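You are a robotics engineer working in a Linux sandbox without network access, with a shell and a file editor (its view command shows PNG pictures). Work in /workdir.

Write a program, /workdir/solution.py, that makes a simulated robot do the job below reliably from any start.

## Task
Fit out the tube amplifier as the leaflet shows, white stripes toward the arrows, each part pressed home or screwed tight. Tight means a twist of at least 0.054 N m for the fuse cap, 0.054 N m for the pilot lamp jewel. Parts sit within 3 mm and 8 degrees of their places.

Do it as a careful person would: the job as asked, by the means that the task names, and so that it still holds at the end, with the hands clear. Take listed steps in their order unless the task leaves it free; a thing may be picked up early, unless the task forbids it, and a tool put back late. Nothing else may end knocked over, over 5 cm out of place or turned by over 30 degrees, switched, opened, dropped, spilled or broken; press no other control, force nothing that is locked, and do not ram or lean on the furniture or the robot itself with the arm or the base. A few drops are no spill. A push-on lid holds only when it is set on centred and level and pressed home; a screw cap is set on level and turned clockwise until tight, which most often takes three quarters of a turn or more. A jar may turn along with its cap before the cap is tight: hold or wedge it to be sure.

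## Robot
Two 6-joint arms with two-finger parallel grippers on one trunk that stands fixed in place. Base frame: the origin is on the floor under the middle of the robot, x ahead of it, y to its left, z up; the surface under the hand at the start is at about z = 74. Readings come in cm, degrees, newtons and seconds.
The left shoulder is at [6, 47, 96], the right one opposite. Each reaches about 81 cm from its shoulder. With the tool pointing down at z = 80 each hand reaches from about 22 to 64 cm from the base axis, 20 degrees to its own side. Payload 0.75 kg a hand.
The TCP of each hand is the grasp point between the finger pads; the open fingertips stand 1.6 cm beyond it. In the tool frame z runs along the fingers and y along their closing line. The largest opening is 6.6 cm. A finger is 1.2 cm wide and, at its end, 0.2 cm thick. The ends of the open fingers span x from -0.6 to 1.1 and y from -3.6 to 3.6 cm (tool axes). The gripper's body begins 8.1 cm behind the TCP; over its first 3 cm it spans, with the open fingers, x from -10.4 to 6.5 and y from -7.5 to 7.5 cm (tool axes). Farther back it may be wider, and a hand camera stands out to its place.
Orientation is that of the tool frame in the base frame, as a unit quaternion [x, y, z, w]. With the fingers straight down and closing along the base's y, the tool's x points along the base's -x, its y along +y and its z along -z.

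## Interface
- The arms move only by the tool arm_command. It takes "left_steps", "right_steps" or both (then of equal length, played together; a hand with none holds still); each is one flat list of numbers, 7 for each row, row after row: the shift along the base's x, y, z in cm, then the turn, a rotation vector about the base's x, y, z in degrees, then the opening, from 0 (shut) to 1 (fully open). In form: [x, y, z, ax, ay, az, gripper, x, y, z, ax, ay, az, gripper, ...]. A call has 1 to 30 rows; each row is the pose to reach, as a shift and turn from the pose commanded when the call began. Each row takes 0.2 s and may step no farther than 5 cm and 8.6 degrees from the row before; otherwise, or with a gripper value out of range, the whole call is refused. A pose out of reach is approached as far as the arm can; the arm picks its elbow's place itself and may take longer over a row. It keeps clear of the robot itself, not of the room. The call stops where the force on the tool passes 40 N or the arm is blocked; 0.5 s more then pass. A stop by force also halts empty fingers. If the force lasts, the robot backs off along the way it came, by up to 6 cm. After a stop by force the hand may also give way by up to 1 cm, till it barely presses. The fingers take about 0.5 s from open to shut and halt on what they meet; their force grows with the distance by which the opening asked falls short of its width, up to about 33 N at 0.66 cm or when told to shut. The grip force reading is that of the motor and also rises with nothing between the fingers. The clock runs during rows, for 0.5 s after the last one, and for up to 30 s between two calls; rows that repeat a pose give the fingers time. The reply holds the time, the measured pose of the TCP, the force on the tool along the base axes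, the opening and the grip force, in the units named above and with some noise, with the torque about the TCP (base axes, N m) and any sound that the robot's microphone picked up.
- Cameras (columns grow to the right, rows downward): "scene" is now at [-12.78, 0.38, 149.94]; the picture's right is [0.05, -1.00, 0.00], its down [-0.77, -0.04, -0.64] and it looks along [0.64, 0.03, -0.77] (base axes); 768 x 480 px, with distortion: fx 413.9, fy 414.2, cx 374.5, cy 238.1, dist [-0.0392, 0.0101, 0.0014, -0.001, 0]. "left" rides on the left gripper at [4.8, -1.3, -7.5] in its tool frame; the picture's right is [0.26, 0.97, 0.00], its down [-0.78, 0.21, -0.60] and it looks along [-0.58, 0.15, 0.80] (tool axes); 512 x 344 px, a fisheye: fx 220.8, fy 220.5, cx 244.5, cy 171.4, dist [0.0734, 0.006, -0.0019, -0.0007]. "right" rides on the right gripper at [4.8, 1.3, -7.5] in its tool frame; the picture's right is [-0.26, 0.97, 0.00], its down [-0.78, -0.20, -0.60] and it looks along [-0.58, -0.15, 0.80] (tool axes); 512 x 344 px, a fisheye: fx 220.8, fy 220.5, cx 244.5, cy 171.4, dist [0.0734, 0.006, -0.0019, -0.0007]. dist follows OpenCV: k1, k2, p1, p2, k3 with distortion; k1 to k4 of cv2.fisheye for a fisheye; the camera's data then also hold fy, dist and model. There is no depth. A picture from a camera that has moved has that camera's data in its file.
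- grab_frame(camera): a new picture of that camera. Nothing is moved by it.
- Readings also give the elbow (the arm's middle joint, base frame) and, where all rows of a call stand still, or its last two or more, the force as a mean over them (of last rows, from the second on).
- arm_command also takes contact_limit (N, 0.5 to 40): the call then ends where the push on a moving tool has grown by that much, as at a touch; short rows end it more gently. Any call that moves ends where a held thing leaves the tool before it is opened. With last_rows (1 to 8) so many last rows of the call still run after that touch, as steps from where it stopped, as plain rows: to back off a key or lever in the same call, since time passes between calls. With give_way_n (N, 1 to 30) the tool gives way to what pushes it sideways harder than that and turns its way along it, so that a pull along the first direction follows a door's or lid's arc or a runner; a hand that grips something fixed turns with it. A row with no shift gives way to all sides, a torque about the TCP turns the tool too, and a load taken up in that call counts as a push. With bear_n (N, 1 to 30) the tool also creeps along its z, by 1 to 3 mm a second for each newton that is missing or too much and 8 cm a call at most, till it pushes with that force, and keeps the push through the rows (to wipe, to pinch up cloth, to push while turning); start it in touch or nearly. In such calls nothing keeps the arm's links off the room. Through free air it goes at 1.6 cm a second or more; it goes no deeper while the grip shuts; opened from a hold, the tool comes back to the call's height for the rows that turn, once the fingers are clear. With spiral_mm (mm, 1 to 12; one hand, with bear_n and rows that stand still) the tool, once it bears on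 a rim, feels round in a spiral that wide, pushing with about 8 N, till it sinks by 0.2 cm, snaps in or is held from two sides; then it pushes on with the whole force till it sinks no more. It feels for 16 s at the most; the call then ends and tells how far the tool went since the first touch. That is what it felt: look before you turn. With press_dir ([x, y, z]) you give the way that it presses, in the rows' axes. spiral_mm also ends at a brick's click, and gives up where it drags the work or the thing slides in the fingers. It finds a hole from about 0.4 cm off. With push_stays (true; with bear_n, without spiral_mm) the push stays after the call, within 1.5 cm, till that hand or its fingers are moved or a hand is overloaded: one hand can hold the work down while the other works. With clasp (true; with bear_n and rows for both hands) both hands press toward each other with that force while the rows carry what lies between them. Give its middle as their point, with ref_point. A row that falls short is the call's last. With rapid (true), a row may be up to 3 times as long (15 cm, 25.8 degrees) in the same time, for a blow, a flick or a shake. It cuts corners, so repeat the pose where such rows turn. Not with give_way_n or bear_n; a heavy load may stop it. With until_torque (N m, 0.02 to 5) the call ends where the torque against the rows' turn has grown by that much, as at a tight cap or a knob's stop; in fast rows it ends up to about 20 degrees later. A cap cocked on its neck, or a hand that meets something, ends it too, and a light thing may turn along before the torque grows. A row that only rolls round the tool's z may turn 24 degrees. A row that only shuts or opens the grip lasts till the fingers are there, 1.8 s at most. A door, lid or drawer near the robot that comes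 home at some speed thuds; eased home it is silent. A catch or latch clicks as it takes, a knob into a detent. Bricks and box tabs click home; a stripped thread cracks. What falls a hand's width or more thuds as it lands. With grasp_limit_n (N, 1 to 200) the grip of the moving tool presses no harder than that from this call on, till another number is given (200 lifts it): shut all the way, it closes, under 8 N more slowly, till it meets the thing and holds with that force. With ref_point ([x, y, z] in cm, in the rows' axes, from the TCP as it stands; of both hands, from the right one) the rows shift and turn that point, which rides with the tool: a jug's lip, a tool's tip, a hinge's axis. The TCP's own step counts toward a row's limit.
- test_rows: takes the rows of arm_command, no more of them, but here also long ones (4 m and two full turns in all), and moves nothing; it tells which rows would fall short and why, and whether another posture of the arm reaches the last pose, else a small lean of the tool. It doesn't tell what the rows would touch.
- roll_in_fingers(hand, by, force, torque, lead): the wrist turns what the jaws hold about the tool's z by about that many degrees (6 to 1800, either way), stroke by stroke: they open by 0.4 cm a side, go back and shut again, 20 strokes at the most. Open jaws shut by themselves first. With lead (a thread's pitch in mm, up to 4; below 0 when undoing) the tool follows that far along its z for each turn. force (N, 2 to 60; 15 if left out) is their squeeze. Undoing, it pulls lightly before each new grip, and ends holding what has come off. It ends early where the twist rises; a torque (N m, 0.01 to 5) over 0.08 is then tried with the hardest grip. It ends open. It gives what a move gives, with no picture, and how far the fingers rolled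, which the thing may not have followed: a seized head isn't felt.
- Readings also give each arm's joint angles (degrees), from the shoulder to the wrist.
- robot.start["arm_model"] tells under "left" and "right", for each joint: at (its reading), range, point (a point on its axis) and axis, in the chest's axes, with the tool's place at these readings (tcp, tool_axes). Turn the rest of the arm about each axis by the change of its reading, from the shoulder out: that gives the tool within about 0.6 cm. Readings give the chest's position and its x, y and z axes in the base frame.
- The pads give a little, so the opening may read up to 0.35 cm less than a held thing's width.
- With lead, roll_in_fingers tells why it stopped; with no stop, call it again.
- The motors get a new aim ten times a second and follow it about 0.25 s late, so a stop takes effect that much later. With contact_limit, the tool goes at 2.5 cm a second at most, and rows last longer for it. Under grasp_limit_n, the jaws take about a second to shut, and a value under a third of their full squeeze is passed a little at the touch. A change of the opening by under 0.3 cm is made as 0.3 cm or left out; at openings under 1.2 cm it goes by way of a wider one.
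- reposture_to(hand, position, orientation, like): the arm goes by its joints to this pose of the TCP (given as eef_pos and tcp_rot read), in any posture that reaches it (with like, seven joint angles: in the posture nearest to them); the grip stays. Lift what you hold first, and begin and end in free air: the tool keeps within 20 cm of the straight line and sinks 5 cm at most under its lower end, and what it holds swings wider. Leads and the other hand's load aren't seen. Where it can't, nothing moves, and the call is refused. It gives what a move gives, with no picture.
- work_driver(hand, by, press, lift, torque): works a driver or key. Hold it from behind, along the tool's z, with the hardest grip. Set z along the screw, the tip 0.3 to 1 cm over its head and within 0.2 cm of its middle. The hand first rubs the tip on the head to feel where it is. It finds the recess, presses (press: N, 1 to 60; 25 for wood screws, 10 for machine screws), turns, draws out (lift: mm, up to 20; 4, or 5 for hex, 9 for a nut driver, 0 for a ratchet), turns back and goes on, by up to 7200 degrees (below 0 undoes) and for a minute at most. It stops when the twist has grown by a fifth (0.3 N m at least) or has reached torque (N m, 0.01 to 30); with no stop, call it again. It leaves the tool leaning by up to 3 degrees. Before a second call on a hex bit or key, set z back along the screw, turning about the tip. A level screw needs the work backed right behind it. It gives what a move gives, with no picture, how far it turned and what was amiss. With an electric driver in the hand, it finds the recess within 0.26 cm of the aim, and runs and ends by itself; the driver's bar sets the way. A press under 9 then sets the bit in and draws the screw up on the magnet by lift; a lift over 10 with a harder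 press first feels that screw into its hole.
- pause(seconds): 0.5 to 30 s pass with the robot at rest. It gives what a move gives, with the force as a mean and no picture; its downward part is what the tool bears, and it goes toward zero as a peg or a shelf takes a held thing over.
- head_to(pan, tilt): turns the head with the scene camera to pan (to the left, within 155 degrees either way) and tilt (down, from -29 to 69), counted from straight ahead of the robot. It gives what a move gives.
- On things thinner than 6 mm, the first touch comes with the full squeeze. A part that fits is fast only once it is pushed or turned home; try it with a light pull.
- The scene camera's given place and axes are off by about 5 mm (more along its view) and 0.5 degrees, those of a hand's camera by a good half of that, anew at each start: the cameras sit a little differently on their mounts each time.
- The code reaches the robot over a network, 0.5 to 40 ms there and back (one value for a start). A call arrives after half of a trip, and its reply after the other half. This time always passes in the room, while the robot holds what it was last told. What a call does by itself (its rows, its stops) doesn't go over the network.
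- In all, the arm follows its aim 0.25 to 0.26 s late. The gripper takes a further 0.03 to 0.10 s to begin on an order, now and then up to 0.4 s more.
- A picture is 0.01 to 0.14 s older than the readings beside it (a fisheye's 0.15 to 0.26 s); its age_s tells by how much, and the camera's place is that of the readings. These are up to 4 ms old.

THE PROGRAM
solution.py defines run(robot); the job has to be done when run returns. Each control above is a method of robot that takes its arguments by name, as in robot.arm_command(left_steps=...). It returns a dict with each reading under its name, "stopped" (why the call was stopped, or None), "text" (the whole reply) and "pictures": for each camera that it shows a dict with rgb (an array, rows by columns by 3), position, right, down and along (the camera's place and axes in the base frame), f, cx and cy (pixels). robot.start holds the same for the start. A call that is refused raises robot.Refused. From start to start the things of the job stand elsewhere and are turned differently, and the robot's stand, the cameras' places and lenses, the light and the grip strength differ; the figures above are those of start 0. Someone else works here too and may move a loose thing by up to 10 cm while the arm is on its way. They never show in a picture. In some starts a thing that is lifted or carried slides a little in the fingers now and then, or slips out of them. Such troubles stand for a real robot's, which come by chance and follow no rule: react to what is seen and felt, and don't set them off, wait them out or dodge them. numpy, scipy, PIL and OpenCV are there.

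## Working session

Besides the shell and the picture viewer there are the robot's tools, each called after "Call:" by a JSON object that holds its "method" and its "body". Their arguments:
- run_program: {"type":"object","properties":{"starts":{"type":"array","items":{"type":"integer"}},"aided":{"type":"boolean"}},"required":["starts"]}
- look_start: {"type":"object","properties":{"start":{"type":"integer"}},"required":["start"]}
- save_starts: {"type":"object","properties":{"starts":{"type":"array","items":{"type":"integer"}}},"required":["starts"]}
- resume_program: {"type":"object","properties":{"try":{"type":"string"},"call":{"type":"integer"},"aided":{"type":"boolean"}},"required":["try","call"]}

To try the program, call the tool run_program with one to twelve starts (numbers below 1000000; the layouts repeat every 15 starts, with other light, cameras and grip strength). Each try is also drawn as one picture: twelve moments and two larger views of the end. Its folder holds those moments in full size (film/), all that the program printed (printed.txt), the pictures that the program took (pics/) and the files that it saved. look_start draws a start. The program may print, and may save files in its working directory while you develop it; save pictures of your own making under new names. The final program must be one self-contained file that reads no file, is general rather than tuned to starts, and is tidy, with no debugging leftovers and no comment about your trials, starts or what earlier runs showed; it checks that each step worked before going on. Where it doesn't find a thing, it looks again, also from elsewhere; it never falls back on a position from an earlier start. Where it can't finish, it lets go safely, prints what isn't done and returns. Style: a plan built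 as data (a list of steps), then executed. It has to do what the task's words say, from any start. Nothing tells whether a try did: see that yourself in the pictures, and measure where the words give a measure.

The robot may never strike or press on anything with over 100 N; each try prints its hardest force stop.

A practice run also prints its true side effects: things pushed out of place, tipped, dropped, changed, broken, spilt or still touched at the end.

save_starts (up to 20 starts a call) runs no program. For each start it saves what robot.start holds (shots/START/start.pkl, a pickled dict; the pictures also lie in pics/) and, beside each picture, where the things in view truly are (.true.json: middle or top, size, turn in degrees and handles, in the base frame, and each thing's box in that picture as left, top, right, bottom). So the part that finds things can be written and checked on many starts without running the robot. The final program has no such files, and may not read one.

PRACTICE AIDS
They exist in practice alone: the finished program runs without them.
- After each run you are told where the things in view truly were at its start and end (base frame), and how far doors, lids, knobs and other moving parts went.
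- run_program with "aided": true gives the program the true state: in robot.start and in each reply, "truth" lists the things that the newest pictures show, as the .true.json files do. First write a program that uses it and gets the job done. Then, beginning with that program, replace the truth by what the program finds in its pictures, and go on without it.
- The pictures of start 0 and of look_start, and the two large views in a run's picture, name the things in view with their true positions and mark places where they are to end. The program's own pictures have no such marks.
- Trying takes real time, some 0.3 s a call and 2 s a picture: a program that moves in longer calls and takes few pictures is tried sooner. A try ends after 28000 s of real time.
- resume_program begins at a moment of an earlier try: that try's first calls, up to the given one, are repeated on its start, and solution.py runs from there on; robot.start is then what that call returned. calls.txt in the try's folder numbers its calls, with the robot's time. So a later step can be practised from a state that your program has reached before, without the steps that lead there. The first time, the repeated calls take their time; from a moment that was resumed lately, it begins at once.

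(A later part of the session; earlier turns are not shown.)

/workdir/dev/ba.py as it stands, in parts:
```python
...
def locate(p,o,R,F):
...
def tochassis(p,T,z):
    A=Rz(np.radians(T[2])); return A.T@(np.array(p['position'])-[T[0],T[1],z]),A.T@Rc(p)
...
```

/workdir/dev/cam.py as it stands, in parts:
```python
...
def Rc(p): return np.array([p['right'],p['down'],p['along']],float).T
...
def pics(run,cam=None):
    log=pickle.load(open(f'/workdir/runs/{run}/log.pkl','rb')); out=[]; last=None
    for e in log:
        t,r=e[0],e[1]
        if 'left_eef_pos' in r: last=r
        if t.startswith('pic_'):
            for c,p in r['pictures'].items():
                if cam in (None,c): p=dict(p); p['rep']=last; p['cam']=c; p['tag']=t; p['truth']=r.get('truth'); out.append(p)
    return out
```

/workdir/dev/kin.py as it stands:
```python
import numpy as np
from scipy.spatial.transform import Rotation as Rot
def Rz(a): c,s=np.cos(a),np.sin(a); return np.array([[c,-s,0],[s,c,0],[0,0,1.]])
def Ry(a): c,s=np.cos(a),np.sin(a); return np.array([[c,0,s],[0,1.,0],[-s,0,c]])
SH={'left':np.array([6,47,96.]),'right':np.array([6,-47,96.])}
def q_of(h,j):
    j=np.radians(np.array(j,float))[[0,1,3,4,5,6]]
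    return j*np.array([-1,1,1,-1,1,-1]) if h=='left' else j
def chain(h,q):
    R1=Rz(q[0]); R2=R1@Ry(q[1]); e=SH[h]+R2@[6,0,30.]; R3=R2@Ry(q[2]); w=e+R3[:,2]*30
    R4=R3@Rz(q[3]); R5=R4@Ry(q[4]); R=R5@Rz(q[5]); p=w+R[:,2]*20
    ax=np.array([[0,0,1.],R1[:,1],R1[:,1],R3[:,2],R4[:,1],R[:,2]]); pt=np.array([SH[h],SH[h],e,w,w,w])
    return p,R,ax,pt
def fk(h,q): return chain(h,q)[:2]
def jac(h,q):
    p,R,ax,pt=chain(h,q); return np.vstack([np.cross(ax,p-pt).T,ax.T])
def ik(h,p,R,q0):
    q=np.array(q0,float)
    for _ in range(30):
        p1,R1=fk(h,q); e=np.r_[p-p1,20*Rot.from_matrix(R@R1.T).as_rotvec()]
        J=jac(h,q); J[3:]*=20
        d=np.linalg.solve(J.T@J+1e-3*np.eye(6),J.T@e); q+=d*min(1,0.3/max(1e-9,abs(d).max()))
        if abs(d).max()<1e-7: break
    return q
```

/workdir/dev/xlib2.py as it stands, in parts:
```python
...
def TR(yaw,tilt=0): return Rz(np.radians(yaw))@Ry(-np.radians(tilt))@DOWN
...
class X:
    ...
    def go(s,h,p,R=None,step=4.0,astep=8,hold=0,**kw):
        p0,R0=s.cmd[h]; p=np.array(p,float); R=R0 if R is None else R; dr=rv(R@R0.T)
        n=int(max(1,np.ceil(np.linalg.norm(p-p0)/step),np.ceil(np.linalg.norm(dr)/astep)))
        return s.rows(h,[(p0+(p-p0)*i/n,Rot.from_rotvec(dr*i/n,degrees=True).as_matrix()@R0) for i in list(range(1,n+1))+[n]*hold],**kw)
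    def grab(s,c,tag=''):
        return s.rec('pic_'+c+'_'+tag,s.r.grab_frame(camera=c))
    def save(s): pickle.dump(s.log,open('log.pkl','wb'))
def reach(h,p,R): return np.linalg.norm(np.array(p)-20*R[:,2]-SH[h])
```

View /workdir/v/mosaic.png

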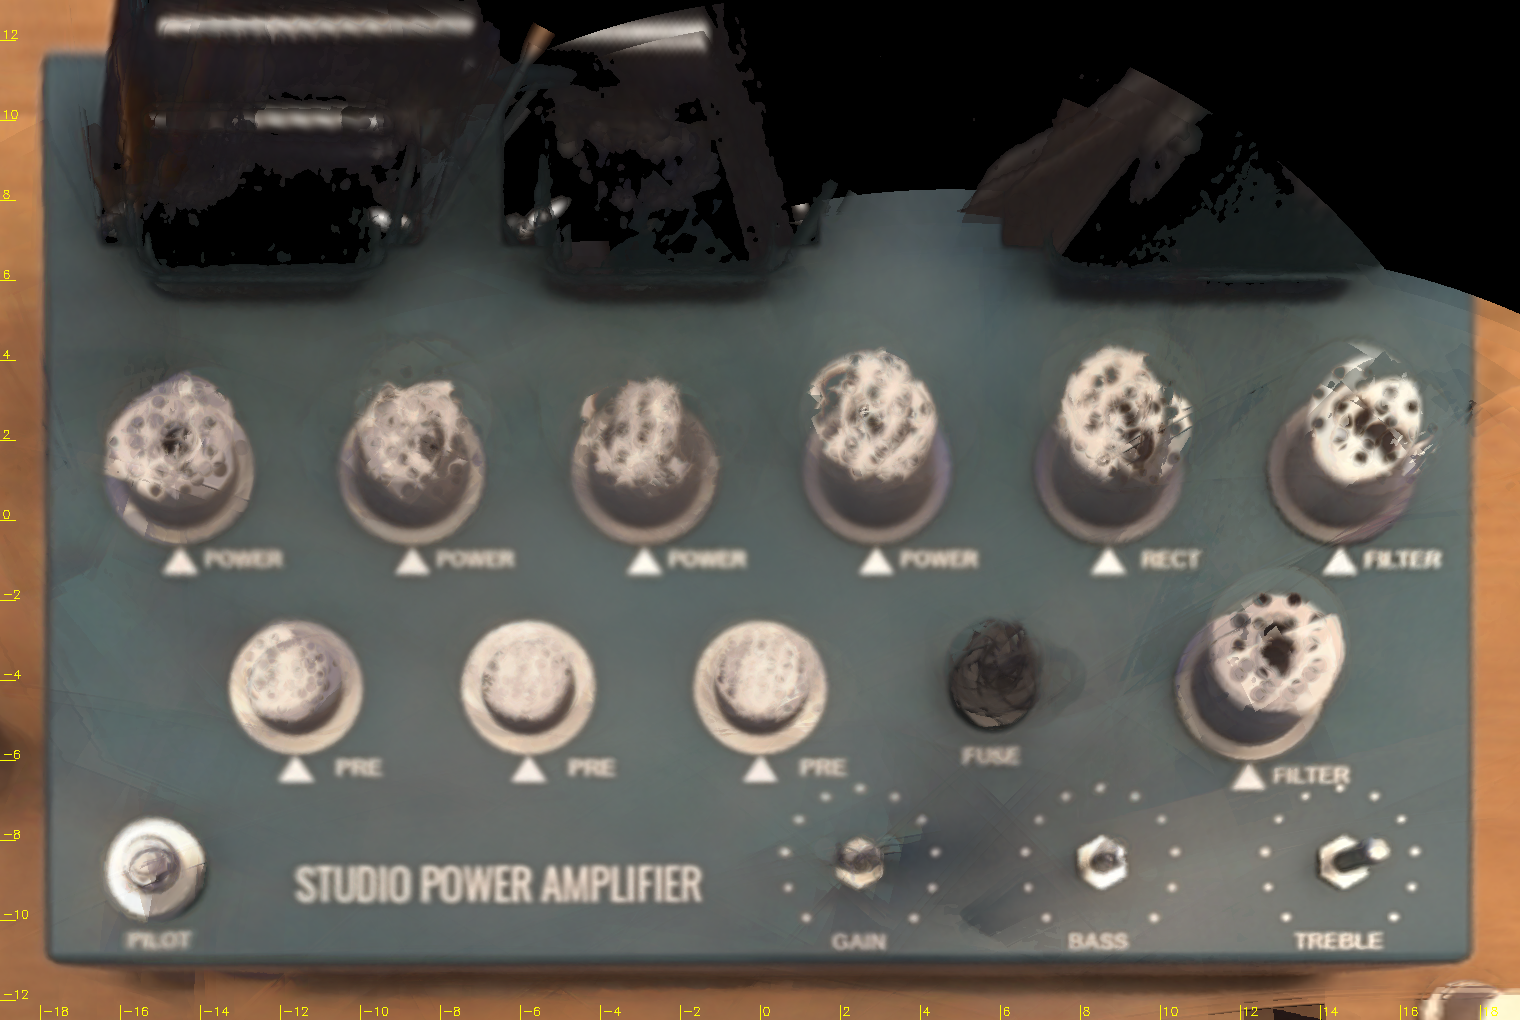

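```bash
cd /workdir
cat > dev/cal.py <<'E'
import sys; sys.path.insert(0,'/workdir/dev')
from ba import *
np.set_printoptions(precision=2,suppress=True,linewidth=200)
F,W=pickle.load(open('/workdir/dev/ba2.pkl','rb'))
# split by run: clock resets
groups=[];last=1e9
for w in W:
    c=w[0]['rep']['clock']
    if c<last: groups.append([])
    groups[-1].append(w); last=c
for g in groups:
  for h in SH:
    D=[]
    for p,o,R,e in g:
        if p['cam']!=h or e>0.3: continue
        r=p['rep']; q=ik(h,np.array(r[h+'_eef_pos']),Rot.from_quat(r[h+'_tcp_rot']).as_matrix(),q_of(h,r[h+'_joint angles']))
        D.append((p,o-[0,0.2,0],R,q))
    A=Rz(np.radians(-89)); t=np.array([47.4,8.9,78.5])
    print(h,len(D))
    if g is groups[0]:
      for p,o,R,q in D[:12]:
        pt,Rt=fk(h,q); Rr=Rc(p); dR=(A@R)@Rr.T; tcp=A@o+t+dR@(pt-p['position'])
        print('  q',np.degrees(q).round(),'dcam',A@o+t-p['position'],'dtcp',tcp-pt,'drot base',Rot.from_matrix(dR).as_rotvec(degrees=True),'tool',Rt.T@Rot.from_matrix(dR).as_rotvec(degrees=True))
    def tau(q):
        p,R,ax,pt=chain(h,q); e,w=pt[2],pt[3]
        com=[((SH[h]+e)/2,0.8,1),((e+w)/2,0.9,2),(w+R[:,2]*9,0.9,5)]
        return np.array([sum(m*np.cross(c-pt[j],[0,0,-1])@ax[j] for c,m,k in com if k>=j) for j in range(6)])/100*9.81
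    for name,use in (('rigid',0),('offsets',1),('+flex',2),('+sign',3)):
        def res(x):
            out=[]
            for p,o,R,q in D:
                pt,Rt=fk(h,q); ct=Rt.T@(p['position']-pt); cR=Rt.T@Rc(p); T=tau(q)
                p1,R1=fk(h,q+np.radians(x[:6]*(use>0)+x[6:12]*T*(use>1)+x[22:28]*np.tanh(T/0.1)*(use>2)))
                A=Rz(np.radians(-89+x[21])); 
                out.append(np.r_[(p1+R1@(ct+x[12:15]))-(A@o+t+x[18:21]),0.3*Rot.from_matrix(R1@Rot.from_rotvec(x[15:18],degrees=True).as_matrix()@cR@(A@R).T).as_rotvec(degrees=True)])
            return np.r_[np.ravel(out),x*0.03*np.r_[[.5]*6,[1]*6,[3]*3,[3]*3,10,10,1,2,[1]*6]]
        r=least_squares(res,np.zeros(28)); e=r.fun[:-28].reshape(-1,6); x=r.x
        print(' ',name,'rms',e[:,:3].std(0),e[:,3:].std(0)/0.3,'off',x[:6],'flex',x[6:12],'cam',x[12:18],'ch',x[18:22],x[22:])
E
time python3 dev/cal.py
```

```text
left 20
  q [-31.  20.  99.  -7.  35.  13.] dcam [-0.03  0.2  -1.07] dtcp [ 0.01  0.23 -1.04] drot base [ 0.09 -0.29  0.18] tool [-0.31 -0.17 -0.04]
  q [-41.  25.  84.  -7.  44.  13.] dcam [ 0.06  0.25 -1.15] dtcp [ 0.1   0.26 -1.09] drot base [-0.18 -0.42  0.16] tool [-0.26 -0.41 -0.04]
  q [-41.  18.  91.   4.  72. -65.] dcam [-0.02 -0.01 -0.97] dtcp [ 0.01  0.03 -0.93] drot base [ 0.14 -0.35  0.21] tool [-0.01 -0.37 -0.22]
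  q [-63.  47.  52.  38.  77. -86.] dcam [-0.07 -0.05 -1.11] dtcp [-0.05 -0.03 -1.04] drot base [-0.06 -0.54  0.14] tool [ 0.07 -0.51 -0.24]
  q [-50.  28.  74.   6.  69. -29.] dcam [ 0.04  0.12 -1.03] dtcp [ 0.1   0.14 -0.98] drot base [ 0.02 -0.45  0.22] tool [-0.23 -0.4  -0.19]
  q [-58.  19.  94.  35.  65. -90.] dcam [-0.06 -0.05 -1.03] dtcp [-0.05 -0.04 -0.98] drot base [-0.03 -0.38  0.1 ] tool [ 0.06 -0.35 -0.17]
  q [-40.  29.  89.  -2.  71. -11.] dcam [ 0.12  0.1  -0.96] dtcp [ 0.21  0.12 -0.92] drot base [ 0.15 -0.63 -0.01] tool [-0.43 -0.49 -0.06]
  q [-40.  43.  60. -11.  80. -72.] dcam [-0.08 -0.01 -1.  ] dtcp [ 0.03  0.03 -0.96] drot base [ 0.2  -0.85  0.34] tool [ 0.38 -0.81 -0.28]
  q [-51.  42.  60.   2.  79. -53.] dcam [ 0.04  0.05 -1.01] dtcp [ 0.06  0.09 -0.98] drot base [ 0.07 -0.31  0.4 ] tool [-0.07 -0.29 -0.41]
  q [-33.  33.  69.   0.  78.  -5.] dcam [-0.03  0.12 -1.04] dtcp [ 0.05  0.17 -1.  ] drot base [ 0.18 -0.58  0.4 ] tool [-0.43 -0.42 -0.4 ]
  q [-52.  27.  78.  25.  68. -72.] dcam [-0.12  0.06 -1.21] dtcp [-0.08  0.08 -1.13] drot base [ 0.07 -0.59  0.11] tool [-0.   -0.59 -0.14]
  q [-49.  31.  81.  -1.  62.   3.] dcam [ 0.13  0.16 -1.02] dtcp [ 0.19  0.18 -1.  ] drot base [ 0.   -0.35  0.24] tool [-0.3  -0.22 -0.21]
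  rigid rms [0.04 0.03 0.05] [0.2  0.16 0.12] off [0. 0. 0. 0. 0. 0.] flex [0. 0. 0. 0. 0. 0.] cam [ 0.14  0.06 -0.18 -0.13 -0.36 -0.16] ch [-0.14 -0.01  1.18 -0.05] [0. 0. 0. 0. 0. 0.]
  offsets rms [0.04 0.03 0.05] [0.06 0.15 0.07] off [ 0.04 -0.   -0.    0.34 -0.2  -0.23] flex [ 0.  0.  0.  0.  0. -0.] cam [ 0.15  0.09 -0.17 -0.04 -0.09 -0.01] ch [-0.05  0.04  1.16 -0.06] [0. 0. 0. 0. 0. 0.]
  +flex rms [0.04 0.02 0.04] [0.07 0.15 0.07] off [ 0.03 -0.03 -1.02  0.36 -0.24 -0.23] flex [ 0.   -0.    0.29 -0.01 -0.1   0.  ] cam [ 0.15  0.09 -0.16 -0.03 -0.06 -0.01] ch [-0.05  0.05  1.15 -0.08] [0. 0. 0. 0. 0. 0.]
  +sign rms [0.04 0.02 0.04] [0.07 0.15 0.07] off [ 0.03 -0.02 -0.81  0.36 -0.24 -0.24] flex [-0.   -0.    0.29 -0.15 -0.32  0.  ] cam [ 0.15  0.09 -0.16 -0.04 -0.07 -0.01] ch [-0.05  0.05  1.15 -0.07] [-0.   -0.01 -0.2   0.04  0.06  0.  ]
right 12
  q [41. 36. 65.  6. 45. -9.] dcam [ 0.19  0.31 -1.31] dtcp [ 0.19  0.32 -1.3 ] drot base [-0.3  -0.4   0.29] tool [ 0.25 -0.05 -0.52]
  q [51. 34. 68. -8. 53. 20.] dcam [ 0.3   0.3  -1.47] dtcp [ 0.32  0.33 -1.42] drot base [ 0.01 -0.45  0.3 ] tool [ 0.09 -0.37 -0.39]
  q [52. 38. 69.  1. 65.  3.] dcam [ 0.21  0.19 -1.54] dtcp [ 0.23  0.22 -1.51] drot base [ 0.02 -0.32  0.34] tool [ 0.18 -0.22 -0.37]
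  q [50. 32. 81. -3. 36.  6.] dcam [ 0.24  0.27 -1.46] dtcp [ 0.23  0.32 -1.41] drot base [ 0.01 -0.43  0.39] tool [ 0.06 -0.31 -0.5 ]
  q [ 52.  46.  59.   6.  50. -12.] dcam [ 0.11  0.28 -1.46] dtcp [ 0.11  0.3  -1.44] drot base [-0.07 -0.34  0.27] tool [ 0.17 -0.1  -0.39]
  q [ 41.  39.  61.  14.  56. -27.] dcam [ 0.23  0.29 -1.49] dtcp [ 0.19  0.32 -1.48] drot base [-0.08 -0.17  0.46] tool [-0.04  0.01 -0.49]
  q [ 58.  25.  88. -31.  39.  51.] dcam [ 0.39  0.29 -1.38] dtcp [ 0.4   0.34 -1.31] drot base [ 0.03 -0.48  0.37] tool [-0.07 -0.44 -0.41]
  q [58. 43. 58. -7. 59. 21.] dcam [ 0.23  0.22 -1.47] dtcp [ 0.24  0.26 -1.43] drot base [ 0.05 -0.36  0.36] tool [ 0.05 -0.3  -0.41]
  q [ 55.  43.  52. -13.  65.  37.] dcam [ 0.34  0.26 -1.46] dtcp [ 0.38  0.29 -1.4 ] drot base [-0.01 -0.5   0.26] tool [ 0.08 -0.46 -0.32]
  q [ 43.  40.  65.  14.  45. -23.] dcam [ 0.19  0.32 -1.46] dtcp [ 0.16  0.35 -1.44] drot base [-0.08 -0.22  0.36] tool [-0.   -0.03 -0.43]
  q [ 61.  34.  75. -28.  68.  83.] dcam [ 0.54  0.12 -1.49] dtcp [ 0.61  0.15 -1.4 ] drot base [-0.12 -0.65  0.27] tool [-0.13 -0.68 -0.21]
  q [ 46.  41.  51.   9.  68. -21.] dcam [ 0.09  0.22 -1.49] dtcp [ 0.1   0.24 -1.46] drot base [-0.02 -0.36  0.25] tool [ 0.21 -0.13 -0.37]
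  rigid rms [0.03 0.02 0.04] [0.15 0.15 0.07] off [0. 0. 0. 0. 0. 0.] flex [0. 0. 0. 0. 0. 0.] cam [-0.13  0.27  0.23  0.21 -0.26 -0.12] ch [-0.2   0.03  1.32 -0.31] [0. 0. 0. 0. 0. 0.]
  offsets rms [0.03 0.02 0.04] [0.07 0.06 0.05] off [-0.03  0.06 -0.28 -0.44  0.16  0.17] flex [ 0. -0. -0.  0. -0.  0.] cam [-0.14  0.24  0.23 -0.07 -0.15 -0.02] ch [-0.03 -0.02  1.4  -0.36] [0. 0. 0. 0. 0. 0.]
  +flex rms [0.03 0.02 0.03] [0.08 0.06 0.05] off [-0.03 -0.15  0.65 -0.44  0.16  0.16] flex [ 0.    0.02 -0.24 -0.2   0.18 -0.  ] cam [-0.13  0.24  0.2  -0.07 -0.1  -0.02] ch [-0.04 -0.03  1.46 -0.37] [0. 0. 0. 0. 0. 0.]
  +sign rms [0.03 0.02 0.03] [0.07 0.07 0.05] off [-0.03 -0.2   0.5  -0.43  0.27  0.17] flex [-0.    0.03 -0.24 -0.56  0.45  0.  ] cam [-0.11  0.24  0.2  -0.05 -0.02 -0.02] ch [-0.04 -0.03  1.51 -0.38] [-0.   -0.05  0.13  0.03 -0.21  0.  ]
left 18
  rigid rms [0.04 0.03 0.05] [0.14 0.15 0.1 ] off [0. 0. 0. 0. 0. 0.] flex [0. 0. 0. 0. 0. 0.] cam [-0.01  0.05  0.21 -0.1  -0.16 -0.46] ch [-0.18  0.03  1.19 -0.03] [0. 0. 0. 0. 0. 0.]
  offsets rms [0.04 0.03 0.04] [0.07 0.14 0.06] off [ 0.05  0.11 -0.09  0.31 -0.09 -0.49] flex [-0.  0.  0. -0.  0. -0.] cam [-0.    0.1   0.21  0.03  0.04 -0.03] ch [-0.07  0.07  1.13 -0.04] [0. 0. 0. 0. 0. 0.]
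  +flex rms [0.04 0.03 0.04] [0.07 0.14 0.06] off [ 0.05  0.18 -0.53  0.32 -0.12 -0.5 ] flex [ 0.   -0.01  0.12 -0.07 -0.24 -0.  ] cam [-0.    0.1   0.2   0.03  0.07 -0.02] ch [-0.07  0.06  1.12 -0.05] [0. 0. 0. 0. 0. 0.]
  +sign rms [0.04 0.03 0.04] [0.07 0.14 0.06] off [ 0.05  0.14 -0.4   0.32 -0.12 -0.5 ] flex [ 0.   -0.01  0.11 -0.1  -0.41 -0.  ] cam [-0.01  0.1   0.2   0.03  0.06 -0.02] ch [-0.07  0.06  1.12 -0.05] [-0.    0.04 -0.1   0.02  0.05  0.  ]
right 19
  rigid rms [0.03 0.03 0.05] [0.1  0.11 0.08] off [0. 0. 0. 0. 0. 0.] flex [0. 0. 0. 0. 0. 0.] cam [-0.23  0.19 -0.58 -0.12 -0.46 -0.09] ch [-0.13  0.07  1.27 -0.14] [0. 0. 0. 0. 0. 0.]
  offsets rms [0.03 0.02 0.05] [0.08 0.08 0.06] off [-0.05  0.1  -0.28 -0.23  0.17  0.11] flex [ 0.  0. -0.  0. -0.  0.] cam [-0.23  0.17 -0.61 -0.25 -0.4  -0.02] ch [ 0.01  0.03  1.34 -0.25] [0. 0. 0. 0. 0. 0.]
  +flex rms [0.03 0.02 0.05] [0.09 0.06 0.06] off [-0.05  0.03  0.01 -0.26  0.23  0.14] flex [ 0.    0.01 -0.09 -0.35 -0.17 -0.  ] cam [-0.23  0.17 -0.66 -0.26 -0.31 -0.02] ch [ 0.01  0.03  1.43 -0.25] [0. 0. 0. 0. 0. 0.]
  +sign rms [0.03 0.02 0.05] [0.08 0.06 0.06] off [-0.05  0.01 -0.02 -0.25  0.26  0.14] flex [-0.    0.01 -0.08 -0.41  0.19 -0.  ] cam [-0.23  0.17 -0.67 -0.25 -0.3  -0.02] ch [ 0.01  0.03  1.45 -0.26] [-0.    0.   -0.01  0.   -0.15  0.  ]
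left 22
  rigid rms [0.07 0.05 0.05] [0.21 0.28 0.1 ] off [0. 0. 0. 0. 0. 0.] flex [0. 0. 0. 0. 0. 0.] cam [ 0.6  -0.05 -0.85 -0.42 -0.3  -0.31] ch [-0.08  0.11  1.14 -0.15] [0. 0. 0. 0. 0. 0.]
  offsets rms [0.07 0.04 0.04] [0.08 0.27 0.07] off [-0.08  0.02 -0.14  0.38 -0.13 -0.36] flex [-0.  0. -0. -0.  0.  0.] cam [ 0.62 -0.01 -0.85 -0.33  0.03 -0.03] ch [-0.03  0.05  1.18 -0.29] [0. 0. 0. 0. 0. 0.]
  +flex rms [0.07 0.04 0.04] [0.09 0.26 0.08] off [-0.08  0.25 -0.97  0.41 -0.19 -0.35] flex [ 0.   -0.02  0.23  0.36  0.1   0.  ] cam [ 0.61 -0.02 -0.79 -0.3  -0.02 -0.03] ch [-0.02  0.04  1.04 -0.32] [0. 0. 0. 0. 0. 0.]
  +sign rms [0.07 0.04 0.04] [0.09 0.26 0.08] off [-0.08  0.21 -0.79  0.41 -0.19 -0.35] flex [-0.   -0.02  0.23  0.55  0.04  0.  ] cam [ 0.61 -0.02 -0.79 -0.3  -0.02 -0.03] ch [-0.02  0.04  1.04 -0.33] [ 0.    0.05 -0.2  -0.06  0.02  0.  ]
right 19
  rigid rms [0.04 0.02 0.04] [0.09 0.16 0.1 ] off [0. 0. 0. 0. 0. 0.] flex [0. 0. 0. 0. 0. 0.] cam [ 0.5   0.53 -0.59  0.18 -0.1  -0.01] ch [-0.07 -0.09  1.19 -0.2 ] [0. 0. 0. 0. 0. 0.]
  offsets rms [0.04 0.02 0.04] [0.06 0.11 0.06] off [ 0.1   0.05 -0.22 -0.32  0.21  0.27] flex [-0. -0. -0. -0. -0. -0.] cam [ 0.5   0.49 -0.64  0.01 -0.04 -0.02] ch [-0.06 -0.07  1.3  -0.19] [0. 0. 0. 0. 0. 0.]
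  +flex rms [0.03 0.02 0.04] [0.06 0.11 0.05] off [ 0.1   0.1  -0.13 -0.35  0.25  0.28] flex [ 0.   -0.   -0.03 -0.13 -0.17 -0.  ] cam [ 0.5   0.49 -0.66 -0.01  0.   -0.02] ch [-0.06 -0.07  1.32 -0.18] [0. 0. 0. 0. 0. 0.]
  +sign rms [0.04 0.02 0.04] [0.06 0.1  0.05] off [ 0.09  0.07 -0.13 -0.33  0.27  0.27] flex [-0.   -0.   -0.03 -0.34  0.08  0.  ] cam [ 0.5   0.49 -0.67 -0.01  0.   -0.02] ch [-0.06 -0.07  1.33 -0.18] [-0.    0.02 -0.03  0.04 -0.1   0.  ]
real	0m33.288s
user	0m32.233s
sys	0m0.162s
```

```bash
cd /workdir; cat > dev/t1.py <<'E'
import sys; sys.path.insert(0,'/workdir/dev')
from ba import *
np.set_printoptions(precision=2,suppress=True,linewidth=200)
F,W=pickle.load(open('/workdir/dev/ba2.pkl','rb'))
C=[]
for p,o,R,e in W[:20]:
    r=p['rep'];h=p['cam']; Rt=Rot.from_quat(r[h+'_tcp_rot']).as_matrix(); C.append(np.r_[Rt.T@(p['position']-r[h+'_eef_pos']),Rt.T@p['along']*57])
print(np.mean(C,0),np.std(C,0))
def rep(p,T):
    o,R=tochassis(p,T,79.5); o=o+[0,0.2,0]; r=locate(p,o,R,F)
    if r is None or len(r[2])<6: return None
    A=Rz(np.radians(T[2]))
    return A@(r[0]-o),A@Rot.from_matrix(r[1]@R.T).as_rotvec(degrees=True),len(r[2]),np.sqrt(np.mean(r[3]**2)).round(2)
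for p in pics('004_start7'):
    if p['cam']=='scene' or 'chassis' in p['tag']: print(p['cam'],rep(p,(49.9,-.5,-90)))
for i in range(15):
    d=pickle.load(open(f'/workdir/shots/{i}/start.pkl','rb')); t=json.load(open(f'/workdir/shots/{i}/pics/000_scene.true.json'))['things'][0]
    for c in ('left','right'): print(i,c,rep(d['pictures'][c],(*t['centre'][:2],t['yaw'])))
E
python3 dev/t1.py
```

```text
[  4.83  -1.32  -7.46 -32.79   8.72  45.8 ] [0.03 0.02 0.02 0.04 0.07 0.03]
scene None
right (array([ 0.89, -0.57,  0.01]), array([-0.42,  2.08, -0.27]), 16, np.float64(0.17))
right (array([ 0.85, -0.66,  0.01]), array([-0.65,  2.  , -0.15]), 14, np.float64(0.22))
right (array([ 0.91, -0.64, -0.07]), array([-0.72,  1.79, -0.56]), 8, np.float64(0.13))
right (array([ 0.97, -0.75,  0.09]), array([-0.66,  1.84,  0.66]), 8, np.float64(0.07))
right None
right (array([ 0.52, -0.99, -0.11]), array([-0.64,  0.99,  0.74]), 6, np.float64(0.07))
left (array([ 0.92,  0.82, -0.37]), array([-0.85,  1.48, -3.19]), 10, np.float64(0.09))
left (array([ 0.84,  0.79, -0.38]), array([-0.7 ,  1.15, -3.15]), 12, np.float64(0.37))
left (array([ 0.84,  0.65, -0.4 ]), array([-0.6 ,  1.3 , -2.61]), 7, np.float64(0.11))
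left (array([ 0.74,  0.7 , -0.5 ]), array([-2.19,  1.2 , -2.82]), 9, np.float64(0.08))
left None
left None
0 left (array([-0.01,  0.11,  0.  ]), array([ 0.17, -0.33,  0.16]), 13, np.float64(0.16))
0 right (array([ 0.45,  0.17, -0.56]), array([-0.08, -0.4 ,  0.16]), 15, np.float64(0.16))
1 left None
1 right None
2 left None
2 right None
3 left None
3 right (array([ 0.24,  0.27, -0.11]), array([-1.02, -0.33, -1.41]), 14, np.float64(0.08))
4 left None
4 right (array([ 0.09,  0.79, -0.8 ]), array([-1.36, -2.41, -4.85]), 11, np.float64(0.2))
5 left None
5 right (array([-0.02,  0.51, -0.02]), array([ 0.72, -0.05, -2.06]), 11, np.float64(0.17))
6 left None
6 right (array([-0.4 ,  0.26, -0.55]), array([ 0.24, -4.16,  2.88]), 14, np.float64(0.13))
7 left None
7 right (array([ 0.8 , -0.69, -0.13]), array([-0.7 ,  1.65, -0.1 ]), 9, np.float64(0.15))
8 left None
8 right (array([0.29, 0.75, 0.41]), array([ 0.21, -0.16, -0.61]), 10, np.float64(0.2))
9 left None
9 right None
10 left None
10 right None
11 left None
11 right (array([-0.1 ,  0.14, -0.58]), array([ 0.86, -0.06,  0.5 ]), 10, np.float64(0.15))
12 left (array([-0.64,  0.65,  0.2 ]), array([-0.95,  1.28, -2.86]), 6, np.float64(0.24))
12 right (array([ 0.19, -0.39, -0.13]), array([1.32, 1.11, 2.66]), 9, np.float64(0.11))
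13 left None
13 right (array([ 0.19,  0.5 , -0.39]), array([-1.32, -2.68, -0.8 ]), 11, np.float64(0.11))
14 left None
14 right None
```

```bash
cd /workdir; cat > dev/e5.py <<'E'
def run(robot):
    x=X(robot); rng=np.random.default_rng(2)
    ch=[t for t in robot.start['truth'] if 'chassis' in t['name']][0]; c=np.array(ch['centre']); print(ch)
    x.go('right',[30,-35,104],TR(0)); x.go('left',[30,40,104],TR(0)); x.grab('scene')
    for h,sg in (('left',1),('right',-1)):
        x.go(h,[45,sg*12,96],TR(-sg*20,20))
        n=0
        while n<30:
            p=np.array([c[0]+rng.uniform(-12,4),c[1]+sg*rng.uniform(-6,18),rng.uniform(86,97)]); R=TR(rng.uniform(-40,40)-sg*30,rng.uniform(-25,45))
            if p[0]>c[0] and p[2]<91: continue
            if reach(h,p,R)>58: continue
            qq=ik(h,p,R,x.q(h))
            if not (np.radians(20)<qq[4]<np.radians(115)): continue
            x.go(h,p,R,hold=2,tag='view'); x.grab(h,'chassis'); n+=1
        x.go(h,[45,sg*12,100],TR(-sg*20,20))
        x.go(h,[30,sg*38,104],TR(0))
    x.save()
E
cat dev/kin.py dev/xlib2.py dev/e5.py > solution.py
```

```text
(no output)
```

Call:
{"method": "run_program", "body": {"starts": [4,6,7,19], "aided": true}}

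```text
start 4: the program ran to its end; ended at 137 s after 129 calls; force stops 0; side effects: none; picture: runs/007_start4/film.png
truly, at the start (base frame, cm): amplifier chassis middle [49.8, -2.7, 80.1], turned -89.0 degrees; glass fuse middle [53.6, -32.9, 76.0], turned -83.0 degrees; power tube middle [66.0, 39.0, 80.2], turned -87.0 degrees; power tube middle [64.2, 32.8, 80.2], turned -142.0 degrees; power tube middle [62.4, 26.7, 80.2], turned -107.0 degrees; power tube middle [60.3, 40.7, 80.2], turned -52.0 degrees; rectifier tube middle [59.6, -35.6, 81.0], turned -108.0 degrees; plug-in capacitor middle [58.8, -28.9, 79.2], turned -53.0 degrees; plug-in capacitor middle [60.3, -41.8, 79.2], turned -133.0 degrees; preamp tube middle [58.5, 34.5, 78.3], turned -127.0 degrees; tube shield middle [39.7, 23.9, 77.1], turned -105.0 degrees; control knob middle [29.2, -13.6, 75.0], turned -65.0 degrees; preamp tube middle [56.7, 28.4, 78.3], turned -67.0 degrees; tube shield middle [34.6, 15.3, 77.1], turned -114.0 degrees; control knob middle [38.7, -25.6, 75.0], turned -102.0 degrees; preamp tube middle [51.3, 30.0, 78.3], turned -97.0 degrees
truly, at the end (base frame, cm): amplifier chassis middle [49.8, -2.7, 80.1], turned -89.0 degrees; power tube middle [66.0, 39.0, 80.2], turned -87.0 degrees; power tube middle [64.2, 32.8, 80.2], turned -142.0 degrees; power tube middle [62.4, 26.7, 80.2], turned -107.0 degrees; power tube middle [60.3, 40.7, 80.2], turned -52.0 degrees; rectifier tube middle [59.6, -35.6, 81.0], turned -108.0 degrees; plug-in capacitor middle [58.8, -28.9, 79.2], turned -53.0 degrees; plug-in capacitor middle [60.3, -41.8, 79.2], turned -133.0 degrees; preamp tube middle [58.5, 34.5, 78.3], turned -127.0 degrees;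 tube shield middle [39.7, 23.9, 77.1], turned -105.0 degrees; control knob middle [29.2, -13.6, 75.0], turned -65.0 degrees; preamp tube middle [56.7, 28.4, 78.3], turned -67.0 degrees; tube shield middle [34.6, 15.3, 77.1], turned -114.0 degrees; control knob middle [38.7, -25.6, 75.0], turned -102.0 degrees; preamp tube middle [51.3, 30.0, 78.3], turned -97.0 degrees; tube shield middle [32.2, 26.9, 77.1], turned -117.0 degrees
{'name': 'amplifier chassis', 'centre': [49.8, -2.7, 80.1], 'size': [36.0, 23.0, 12.2], 'yaw': -89.0, 'tilt': 0, 'foot_top_z': [74.0, 86.2]}

start 6: the program ran to its end; ended at 136 s after 129 calls; force stops 0; side effects: none; picture: runs/007_start6/film.png
truly, at the start (base frame, cm): amplifier chassis middle [49.9, -1.2, 80.1], turned -86.0 degrees; power tube middle [59.1, 40.5, 80.2], turned -47.0 degrees; power tube middle [61.5, 34.6, 80.2], turned -102.0 degrees; power tube middle [64.0, 28.7, 80.2], turned -67.0 degrees; power tube middle [53.5, 38.2, 80.2], turned -12.0 degrees; rectifier tube middle [63.8, -31.8, 81.0], turned -116.0 degrees; plug-in capacitor middle [63.9, -25.0, 79.2], turned -61.0 degrees; plug-in capacitor middle [63.7, -38.0, 79.2], turned -141.0 degrees; preamp tube middle [56.0, 32.3, 78.3], turned -87.0 degrees; tube shield middle [36.1, 21.7, 77.1], turned -81.0 degrees; control knob middle [42.3, -24.6, 75.0], turned -105.0 degrees; preamp tube middle [58.5, 26.4, 78.3], turned -27.0 degrees; tube shield middle [40.0, 27.7, 77.1], turned -119.0 degrees; control knob middle [50.3, -34.9, 75.0], turned -113.0 degrees; preamp tube middle [53.3, 24.3, 78.3], turned -57.0 degrees; tube shield middle [29.7, 22.7, 77.1], turned -55.0 degrees
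truly, at the end (base frame, cm): amplifier chassis middle [49.9, -1.2, 80.1], turned -86.0 degrees; power tube middle [59.1, 40.5, 80.2], turned -47.0 degrees; power tube middle [61.5, 34.6, 80.2], turned -102.0 degrees; power tube middle [64.0, 28.7, 80.2], turned -67.0 degrees; power tube middle [53.5, 38.2, 80.2], turned -12.0 degrees; rectifier tube middle [63.8, -31.8, 81.0], turned -116.0 degrees; plug-in capacitor middle [63.9, -25.0, 79.2], turned -61.0 degrees; plug-in capacitor middle [63.7, -38.0, 79.2], turned -141.0 degrees; preamp tube middle [56.0, 32.3, 78.3], turned -87.0 degrees; tube shield middle [36.1, 21.7, 77.1], turned -81.0 degrees; control knob middle [42.3, -24.6, 75.0], turned -105.0 degrees; preamp tube middle [58.5, 26.4, 78.3], turned -27.0 degrees; tube shield middle [40.0, 27.7, 77.1], turned -119.0 degrees; control knob middle [50.3, -34.9, 75.0], turned -113.0 degrees; preamp tube middle [53.3, 24.3, 78.3], turned -57.0 degrees; tube shield middle [29.7, 22.7, 77.1], turned -55.0 degrees
{'name': 'amplifier chassis', 'centre': [49.9, -1.2, 80.1], 'size': [36.0, 23.0, 12.2], 'yaw': -86.0, 'tilt': 0, 'foot_top_z': [74.0, 86.2]}

start 7: the program ran to its end; ended at 137 s after 129 calls; force stops 0; side effects: none; picture: runs/007_start7/film.png
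truly, at the start (base frame, cm): amplifier chassis middle [49.9, -0.5, 80.1], turned -90.0 degrees; power tube middle [64.6, 40.2, 80.2], turned -57.0 degrees; power tube middle [66.0, 33.9, 80.2], turned -112.0 degrees; power tube middle [67.4, 27.7, 80.2], turned -77.0 degrees; power tube middle [58.7, 38.8, 80.2], turned -22.0 degrees; rectifier tube middle [62.0, -35.3, 81.0], turned -110.0 degrees; plug-in capacitor middle [61.4, -28.5, 79.2], turned -55.0 degrees; plug-in capacitor middle [62.5, -41.4, 79.2], turned -135.0 degrees; preamp tube middle [60.2, 32.6, 78.3], turned -97.0 degrees; tube shield middle [38.2, 21.9, 77.1], turned -101.0 degrees; control knob middle [48.1, -22.3, 75.0], turned -109.0 degrees; preamp tube middle [61.6, 26.4, 78.3], turned -37.0 degrees; tube shield middle [39.2, 26.7, 77.1], turned -86.0 degrees; control knob middle [32.8, -19.8, 75.0], turned -81.0 degrees; preamp tube middle [56.1, 25.1, 78.3], turned -67.0 degrees; tube shield middle [46.3, 34.9, 77.1], turned -56.0 degrees
truly, at the end (base frame, cm): amplifier chassis middle [49.9, -0.5, 80.1], turned -90.0 degrees; power tube middle [64.6, 40.2, 80.2], turned -57.0 degrees; power tube middle [66.0, 33.9, 80.2], turned -112.0 degrees; power tube middle [67.4, 27.7, 80.2], turned -77.0 degrees; power tube middle [58.7, 38.8, 80.2], turned -22.0 degrees; rectifier tube middle [62.0, -35.3, 81.0], turned -110.0 degrees; plug-in capacitor middle [61.4, -28.5, 79.2], turned -55.0 degrees; plug-in capacitor middle [62.5, -41.4, 79.2], turned -135.0 degrees; preamp tube middle [60.2, 32.6, 78.3], turned -97.0 degrees; tube shield middle [38.2, 21.9, 77.1], turned -101.0 degrees; control knob middle [48.1, -22.3, 75.0], turned -109.0 degrees; preamp tube middle [61.6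, 26.4, 78.3], turned -37.0 degrees; tube shield middle [39.2, 26.7, 77.1], turned -86.0 degrees; control knob middle [32.8, -19.8, 75.0], turned -81.0 degrees; preamp tube middle [56.1, 25.1, 78.3], turned -67.0 degrees; tube shield middle [46.3, 34.9, 77.1], turned -56.0 degrees
{'name': 'amplifier chassis', 'centre': [49.9, -0.5, 80.1], 'size': [36.0, 23.0, 12.2], 'yaw': -90.0, 'tilt': 0, 'foot_top_z': [74.0, 86.2]}

start 19: the program ran to its end; ended at 134 s after 129 calls; force stops 0; side effects: none; picture: runs/007_start19/film.png
truly, at the start (base frame, cm): amplifier chassis middle [49.8, -2.7, 80.1], turned -89.0 degrees; power tube middle [66.0, 39.0, 80.2], turned -87.0 degrees; power tube middle [64.2, 32.8, 80.2], turned -142.0 degrees; power tube middle [62.4, 26.7, 80.2], turned -107.0 degrees; power tube middle [60.3, 40.7, 80.2], turned -52.0 degrees; rectifier tube middle [59.6, -35.6, 81.0], turned -108.0 degrees; plug-in capacitor middle [58.8, -28.9, 79.2], turned -53.0 degrees; plug-in capacitor middle [60.3, -41.8, 79.2], turned -133.0 degrees; preamp tube middle [58.5, 34.5, 78.3], turned -127.0 degrees; tube shield middle [39.7, 23.9, 77.1], turned -105.0 degrees; control knob middle [29.2, -13.6, 75.0], turned -65.0 degrees; preamp tube middle [56.7, 28.4, 78.3], turned -67.0 degrees; tube shield middle [34.6, 15.3, 77.1], turned -114.0 degrees; control knob middle [38.7, -25.6, 75.0], turned -102.0 degrees; preamp tube middle [51.3, 30.0, 78.3], turned -97.0 degrees; tube shield middle [32.2, 26.9, 77.1], turned -117.0 degrees
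truly, at the end (base frame, cm): amplifier chassis middle [49.8, -2.7, 80.1], turned -89.0 degrees; power tube middle [66.0, 39.0, 80.2], turned -87.0 degrees; power tube middle [64.2, 32.8, 80.2], turned -142.0 degrees; power tube middle [62.4, 26.7, 80.2], turned -107.0 degrees; power tube middle [60.3, 40.7, 80.2], turned -52.0 degrees; rectifier tube middle [59.6, -35.6, 81.0], turned -108.0 degrees; plug-in capacitor middle [58.8, -28.9, 79.2], turned -53.0 degrees; plug-in capacitor middle [60.3, -41.8, 79.2], turned -133.0 degrees; preamp tube middle [58.5, 34.5, 78.3], turned -127.0 degrees; tube shield middle [39.7, 23.9, 77.1], turned -105.0 degrees; control knob middle [29.2, -13.6, 75.0], turned -65.0 degrees; preamp tube middle [56.7, 28.4, 78.3], turned -67.0 degrees; tube shield middle [34.6, 15.3, 77.1], turned -114.0 degrees; control knob middle [38.7, -25.6, 75.0], turned -102.0 degrees; preamp tube middle [51.3, 30.0, 78.3], turned -97.0 degrees; tube shield middle [32.2, 26.9, 77.1], turned -117.0 degrees
{'name': 'amplifier chassis', 'centre': [49.8, -2.7, 80.1], 'size': [36.0, 23.0, 12.2], 'yaw': -89.0, 'tilt': 0, 'foot_top_z': [74.0, 86.2]}
```

```bash
ls /workdir/runs
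```

```text
002_start1
003_start0
004_start7
005_start0
006_start0
006_start15
006_start30
007_start19
007_start4
007_start6
007_start7
```

```bash
cd /workdir; cat > dev/cal2.py <<'E'
import sys; sys.path.insert(0,'/workdir/dev')
from ba import *
np.set_printoptions(precision=2,suppress=True,linewidth=220)
F=[]
for u,v in [(-14.5+5.8*i,1.0) for i in range(6)]+[(12.2,-4.4)]: F+=[('oct',[u,v,1.57]),('tri',[u,v-2.225,0])]
for u in (-11.6,-5.8,0): F+=[('nov',[u,-4.4,1.0]),('tri',[u,-6.43,0])]
for u in (2.5,8.5,14.5):
    for k in range(-5,6): a=np.radians(90+27*k); F.append(('dot',[u+1.9*np.cos(a),-8.8+1.9*np.sin(a),0]))
out={}
for run,T in (('007_start4',(49.8,-2.7,-89)),('007_start19',(49.8,-2.7,-89)),('007_start6',(49.9,-1.2,-86)),('007_start7',(49.9,-.5,-90))):
    for h in SH:
        D=[]; corr=np.eye(3)
        for p in pics(run,h):
            o,R=tochassis(p,T,79.5); r=locate(p,o,R@corr,F)
            if r and len(r[2])>=9 and np.sqrt(np.mean(r[3]**2))<0.4:
                rr=p['rep']; q=ik(h,np.array(rr[h+'_eef_pos']),Rot.from_quat(rr[h+'_tcp_rot']).as_matrix(),q_of(h,rr[h+'_joint angles']))
                corr=R.T@r[1]; D.append(({k:v for k,v in p.items() if k not in('rgb','rep')},r[0],r[1],q))
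        out[run,h]=(T,D); print(run,h,len(D))
pickle.dump(out,open('/workdir/dev/cal.pkl','wb'))
E
python3 dev/cal2.py; cat > dev/cal3.py <<'E'
import sys; sys.path.insert(0,'/workdir/dev')
from ba import *
np.set_printoptions(precision=2,suppress=True,linewidth=220)
for (run,h),(T,D) in pickle.load(open('/workdir/dev/cal.pkl','rb')).items():
    t=np.array([T[0],T[1],79.5]); print(run,h)
    for name,use in (('rigid',0),('offsets',1),('+links',2)):
        def res(x):
            out=[]
            for p,o,R,q in D:
                pt,Rt=fk(h,q); ct=Rt.T@(p['position']-pt); cR=Rt.T@Rc(p)
                p1,R1=fk(h,q+np.radians(x[:6]*(use>0)))
                if use>1: B=Rot.from_rotvec(np.r_[x[9:11],0],degrees=True).as_matrix(); p1=SH[h]+B@(p1-SH[h])+x[6:9]; R1=B@R1
                A=Rz(np.radians(T[2]+x[21]))
                out.append(np.r_[(p1+R1@(ct+x[12:15]))-(A@o+t+x[18:21]),0.3*Rot.from_matrix(R1@Rot.from_rotvec(x[15:18],degrees=True).as_matrix()@cR@(A@R).T).as_rotvec(degrees=True)])
            return np.r_[np.ravel(out),x*0.03*np.r_[[.3]*6,[1]*6,[2]*3,[2 if use else .1]*3,20,20,1,3]]
        r=least_squares(res,np.zeros(22),loss='soft_l1',f_scale=0.15); e=r.fun[:-22].reshape(-1,6); x=r.x
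        print(' %8s'%name,'rms',e[:,:3].std(0),e[:,3:].std(0)/0.3,'off',x[:6],x[6:11] if use>1 else '','cam',x[12:18],'ch',x[18:22])
E
python3 dev/cal3.py
```

```text
007_start4 left 25
007_start4 right 23
007_start19 left 25
007_start19 right 25
007_start6 left 25
007_start6 right 22
007_start7 left 25
007_start7 right 22
007_start4 left
    rigid rms [0.08 0.17 0.13] [1.31 0.4  1.19] off [0. 0. 0. 0. 0. 0.]  cam [-0.25  0.01 -0.   -2.15 -2.25  2.96] ch [0.69 1.01 0.45 1.61]
  offsets rms [0.05 0.04 0.05] [0.08 0.11 0.08] off [-1.59  0.82 -0.9   3.64 -0.87  1.21]  cam [-0.17 -0.03 -0.06 -0.06 -0.16  0.05] ch [ 0.1  -0.11  0.17 -0.27]
   +links rms [0.05 0.04 0.04] [0.08 0.11 0.06] off [-1.35  0.85 -0.99  3.42 -0.87  1.27] [-0.31 -0.01 -0.1   0.19 -0.26] cam [-0.19 -0.04 -0.05  0.05 -0.07  0.03] ch [ 0.    0.    0.1  -0.03]
007_start4 right
    rigid rms [0.08 0.06 0.08] [0.66 0.45 0.69] off [0. 0. 0. 0. 0. 0.]  cam [-0.29  0.37  0.13  1.76 -1.06  4.52] ch [ 0.1  -0.33  0.44 -0.19]
  offsets rms [0.05 0.05 0.05] [0.08 0.13 0.07] off [ 0.71  0.24  0.13 -2.01 -0.76  5.1 ]  cam [-0.12 -0.13  0.19  0.4  -0.29  0.12] ch [-0.08 -0.1   0.04  0.55]
   +links rms [0.05 0.03 0.03] [0.07 0.12 0.06] off [ 0.24 -0.28  0.37 -1.69 -0.67  5.07] [-0.15  0.49 -0.12 -0.47 -0.2 ] cam [-0.14 -0.14  0.15  0.24 -0.24  0.14] ch [ 0.   -0.    0.12  0.05]
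007_start19 left
    rigid rms [0.08 0.18 0.14] [1.22 0.45 1.18] off [0. 0. 0. 0. 0. 0.]  cam [ 0.05  0.22  0.   -2.38 -2.02  2.25] ch [0.68 0.86 0.44 1.48]
  offsets rms [0.05 0.05 0.05] [0.07 0.09 0.06] off [-1.48  0.91 -1.03  3.61 -0.78  0.58]  cam [ 0.2   0.19 -0.1  -0.38  0.1  -0.03] ch [ 0.13 -0.15  0.16 -0.19]
   +links rms [0.05 0.05 0.03] [0.07 0.1  0.05] off [-1.31  1.06 -1.15  3.41 -0.78  0.56] [-0.3   0.09 -0.09  0.11 -0.3 ] cam [ 0.18  0.18 -0.1  -0.29  0.2  -0.01] ch [ 0.   -0.    0.09 -0.01]
007_start19 right
    rigid rms [0.08 0.06 0.07] [0.63 0.43 0.63] off [0. 0. 0. 0. 0. 0.]  cam [-0.27  0.68  0.17  1.24 -1.03  4.53] ch [-0.02 -0.23  0.49 -0.15]
  offsets rms [0.05 0.04 0.04] [0.06 0.13 0.05] off [ 0.51  0.3   0.12 -1.91 -0.72  5.18]  cam [-0.03  0.22  0.25  0.03 -0.25  0.1 ] ch [-0.11 -0.12 -0.    0.35]
   +links rms [0.04 0.03 0.03] [0.06 0.12 0.03] off [ 0.22 -0.3   0.37 -1.66 -0.63  5.16] [-0.01  0.39 -0.09 -0.45 -0.05] cam [-0.06  0.21  0.21 -0.1  -0.23  0.12] ch [ 0.   -0.    0.09  0.03]
007_start6 left
    rigid rms [0.06 0.04 0.07] [0.09 0.21 0.1 ] off [0. 0. 0. 0. 0. 0.]  cam [ 0.    0.12 -0.04 -0.46  0.33 -0.53] ch [-0.33 -0.23  0.22 -0.17]
  offsets rms [0.04 0.03 0.06] [0.08 0.13 0.07] off [ 0.36  0.01  0.19  0.1   0.26 -0.54]  cam [-0.01  0.13 -0.03 -0.24 -0.04 -0.03] ch [-0.1   0.1   0.12  0.16]
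   +links rms [0.04 0.03 0.04] [0.08 0.13 0.06] off [ 0.2   0.04  0.28 -0.12  0.22 -0.56] [ 0.27  0.02 -0.09  0.12 -0.38] cam [-0.01  0.14 -0.04 -0.12  0.07 -0.02] ch [-0.   -0.    0.09  0.03]
007_start6 right
    rigid rms [0.06 0.14 0.17] [1.99 0.42 1.03] off [0. 0. 0. 0. 0. 0.]  cam [-0.02 -0.43  0.13  1.71 -3.3  -3.15] ch [ 0.53 -0.88  0.28 -0.87]
  offsets rms [0.03 0.03 0.04] [0.09 0.1  0.04] off [ 1.66 -0.04 -0.31 -3.32 -2.05 -1.37]  cam [ 0.03 -0.28  0.14 -0.15 -0.22 -0.03] ch [0.14 0.13 0.31 0.3 ]
   +links rms [0.03 0.03 0.03] [0.07 0.08 0.04] off [ 1.35 -0.58 -0.51 -3.4  -2.   -1.38] [-0.44  0.06 -0.13 -0.44  0.62] cam [ 0.03 -0.28  0.13 -0.13 -0.29 -0.05] ch [ 0.   -0.    0.13  0.03]
007_start7 left
    rigid rms [0.05 0.05 0.05] [0.5  0.25 0.54] off [0. 0. 0. 0. 0. 0.]  cam [-0.45  0.53  0.5   0.74  0.68  3.35] ch [-0.53 -0.37 -0.   -0.73]
  offsets rms [0.03 0.03 0.02] [0.07 0.09 0.06] off [ 0.87 -0.02 -0.23 -1.54  0.48  4.06]  cam [-0.58  0.22  0.48 -0.15  0.    0.11] ch [-0.03  0.04  0.19  0.04]
   +links rms [0.03 0.03 0.02] [0.05 0.08 0.06] off [ 0.82  0.08 -0.18 -1.4   0.48  4.06] [ 0.07 -0.04 -0.08 -0.24  0.11] cam [-0.57  0.21  0.49 -0.24 -0.07  0.09] ch [-0.    0.    0.08 -0.  ]
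007_start7 right
    rigid rms [0.1  0.11 0.12] [1.2  0.4  0.64] off [0. 0. 0. 0. 0. 0.]  cam [-0.02 -0.02  0.16 -0.74  1.56  0.99] ch [-0.75  0.48 -0.06 -0.32]
  offsets rms [0.07 0.03 0.03] [0.06 0.18 0.06] off [-1.05  0.1  -0.26  1.27  2.2   0.14]  cam [-0.09 -0.06  0.01 -0.07 -0.39 -0.03] ch [-0.37 -0.31  0.22 -1.03]
   +links rms [0.06 0.02 0.03] [0.06 0.18 0.06] off [-0.13 -0.22 -0.03  1.3   2.2   0.14] [ 1.19 -0.31 -0.13 -0.12  0.07] cam [-0.08 -0.07  0.02 -0.09 -0.42 -0.01] ch [-0.    0.    0.13 -0.13]
```

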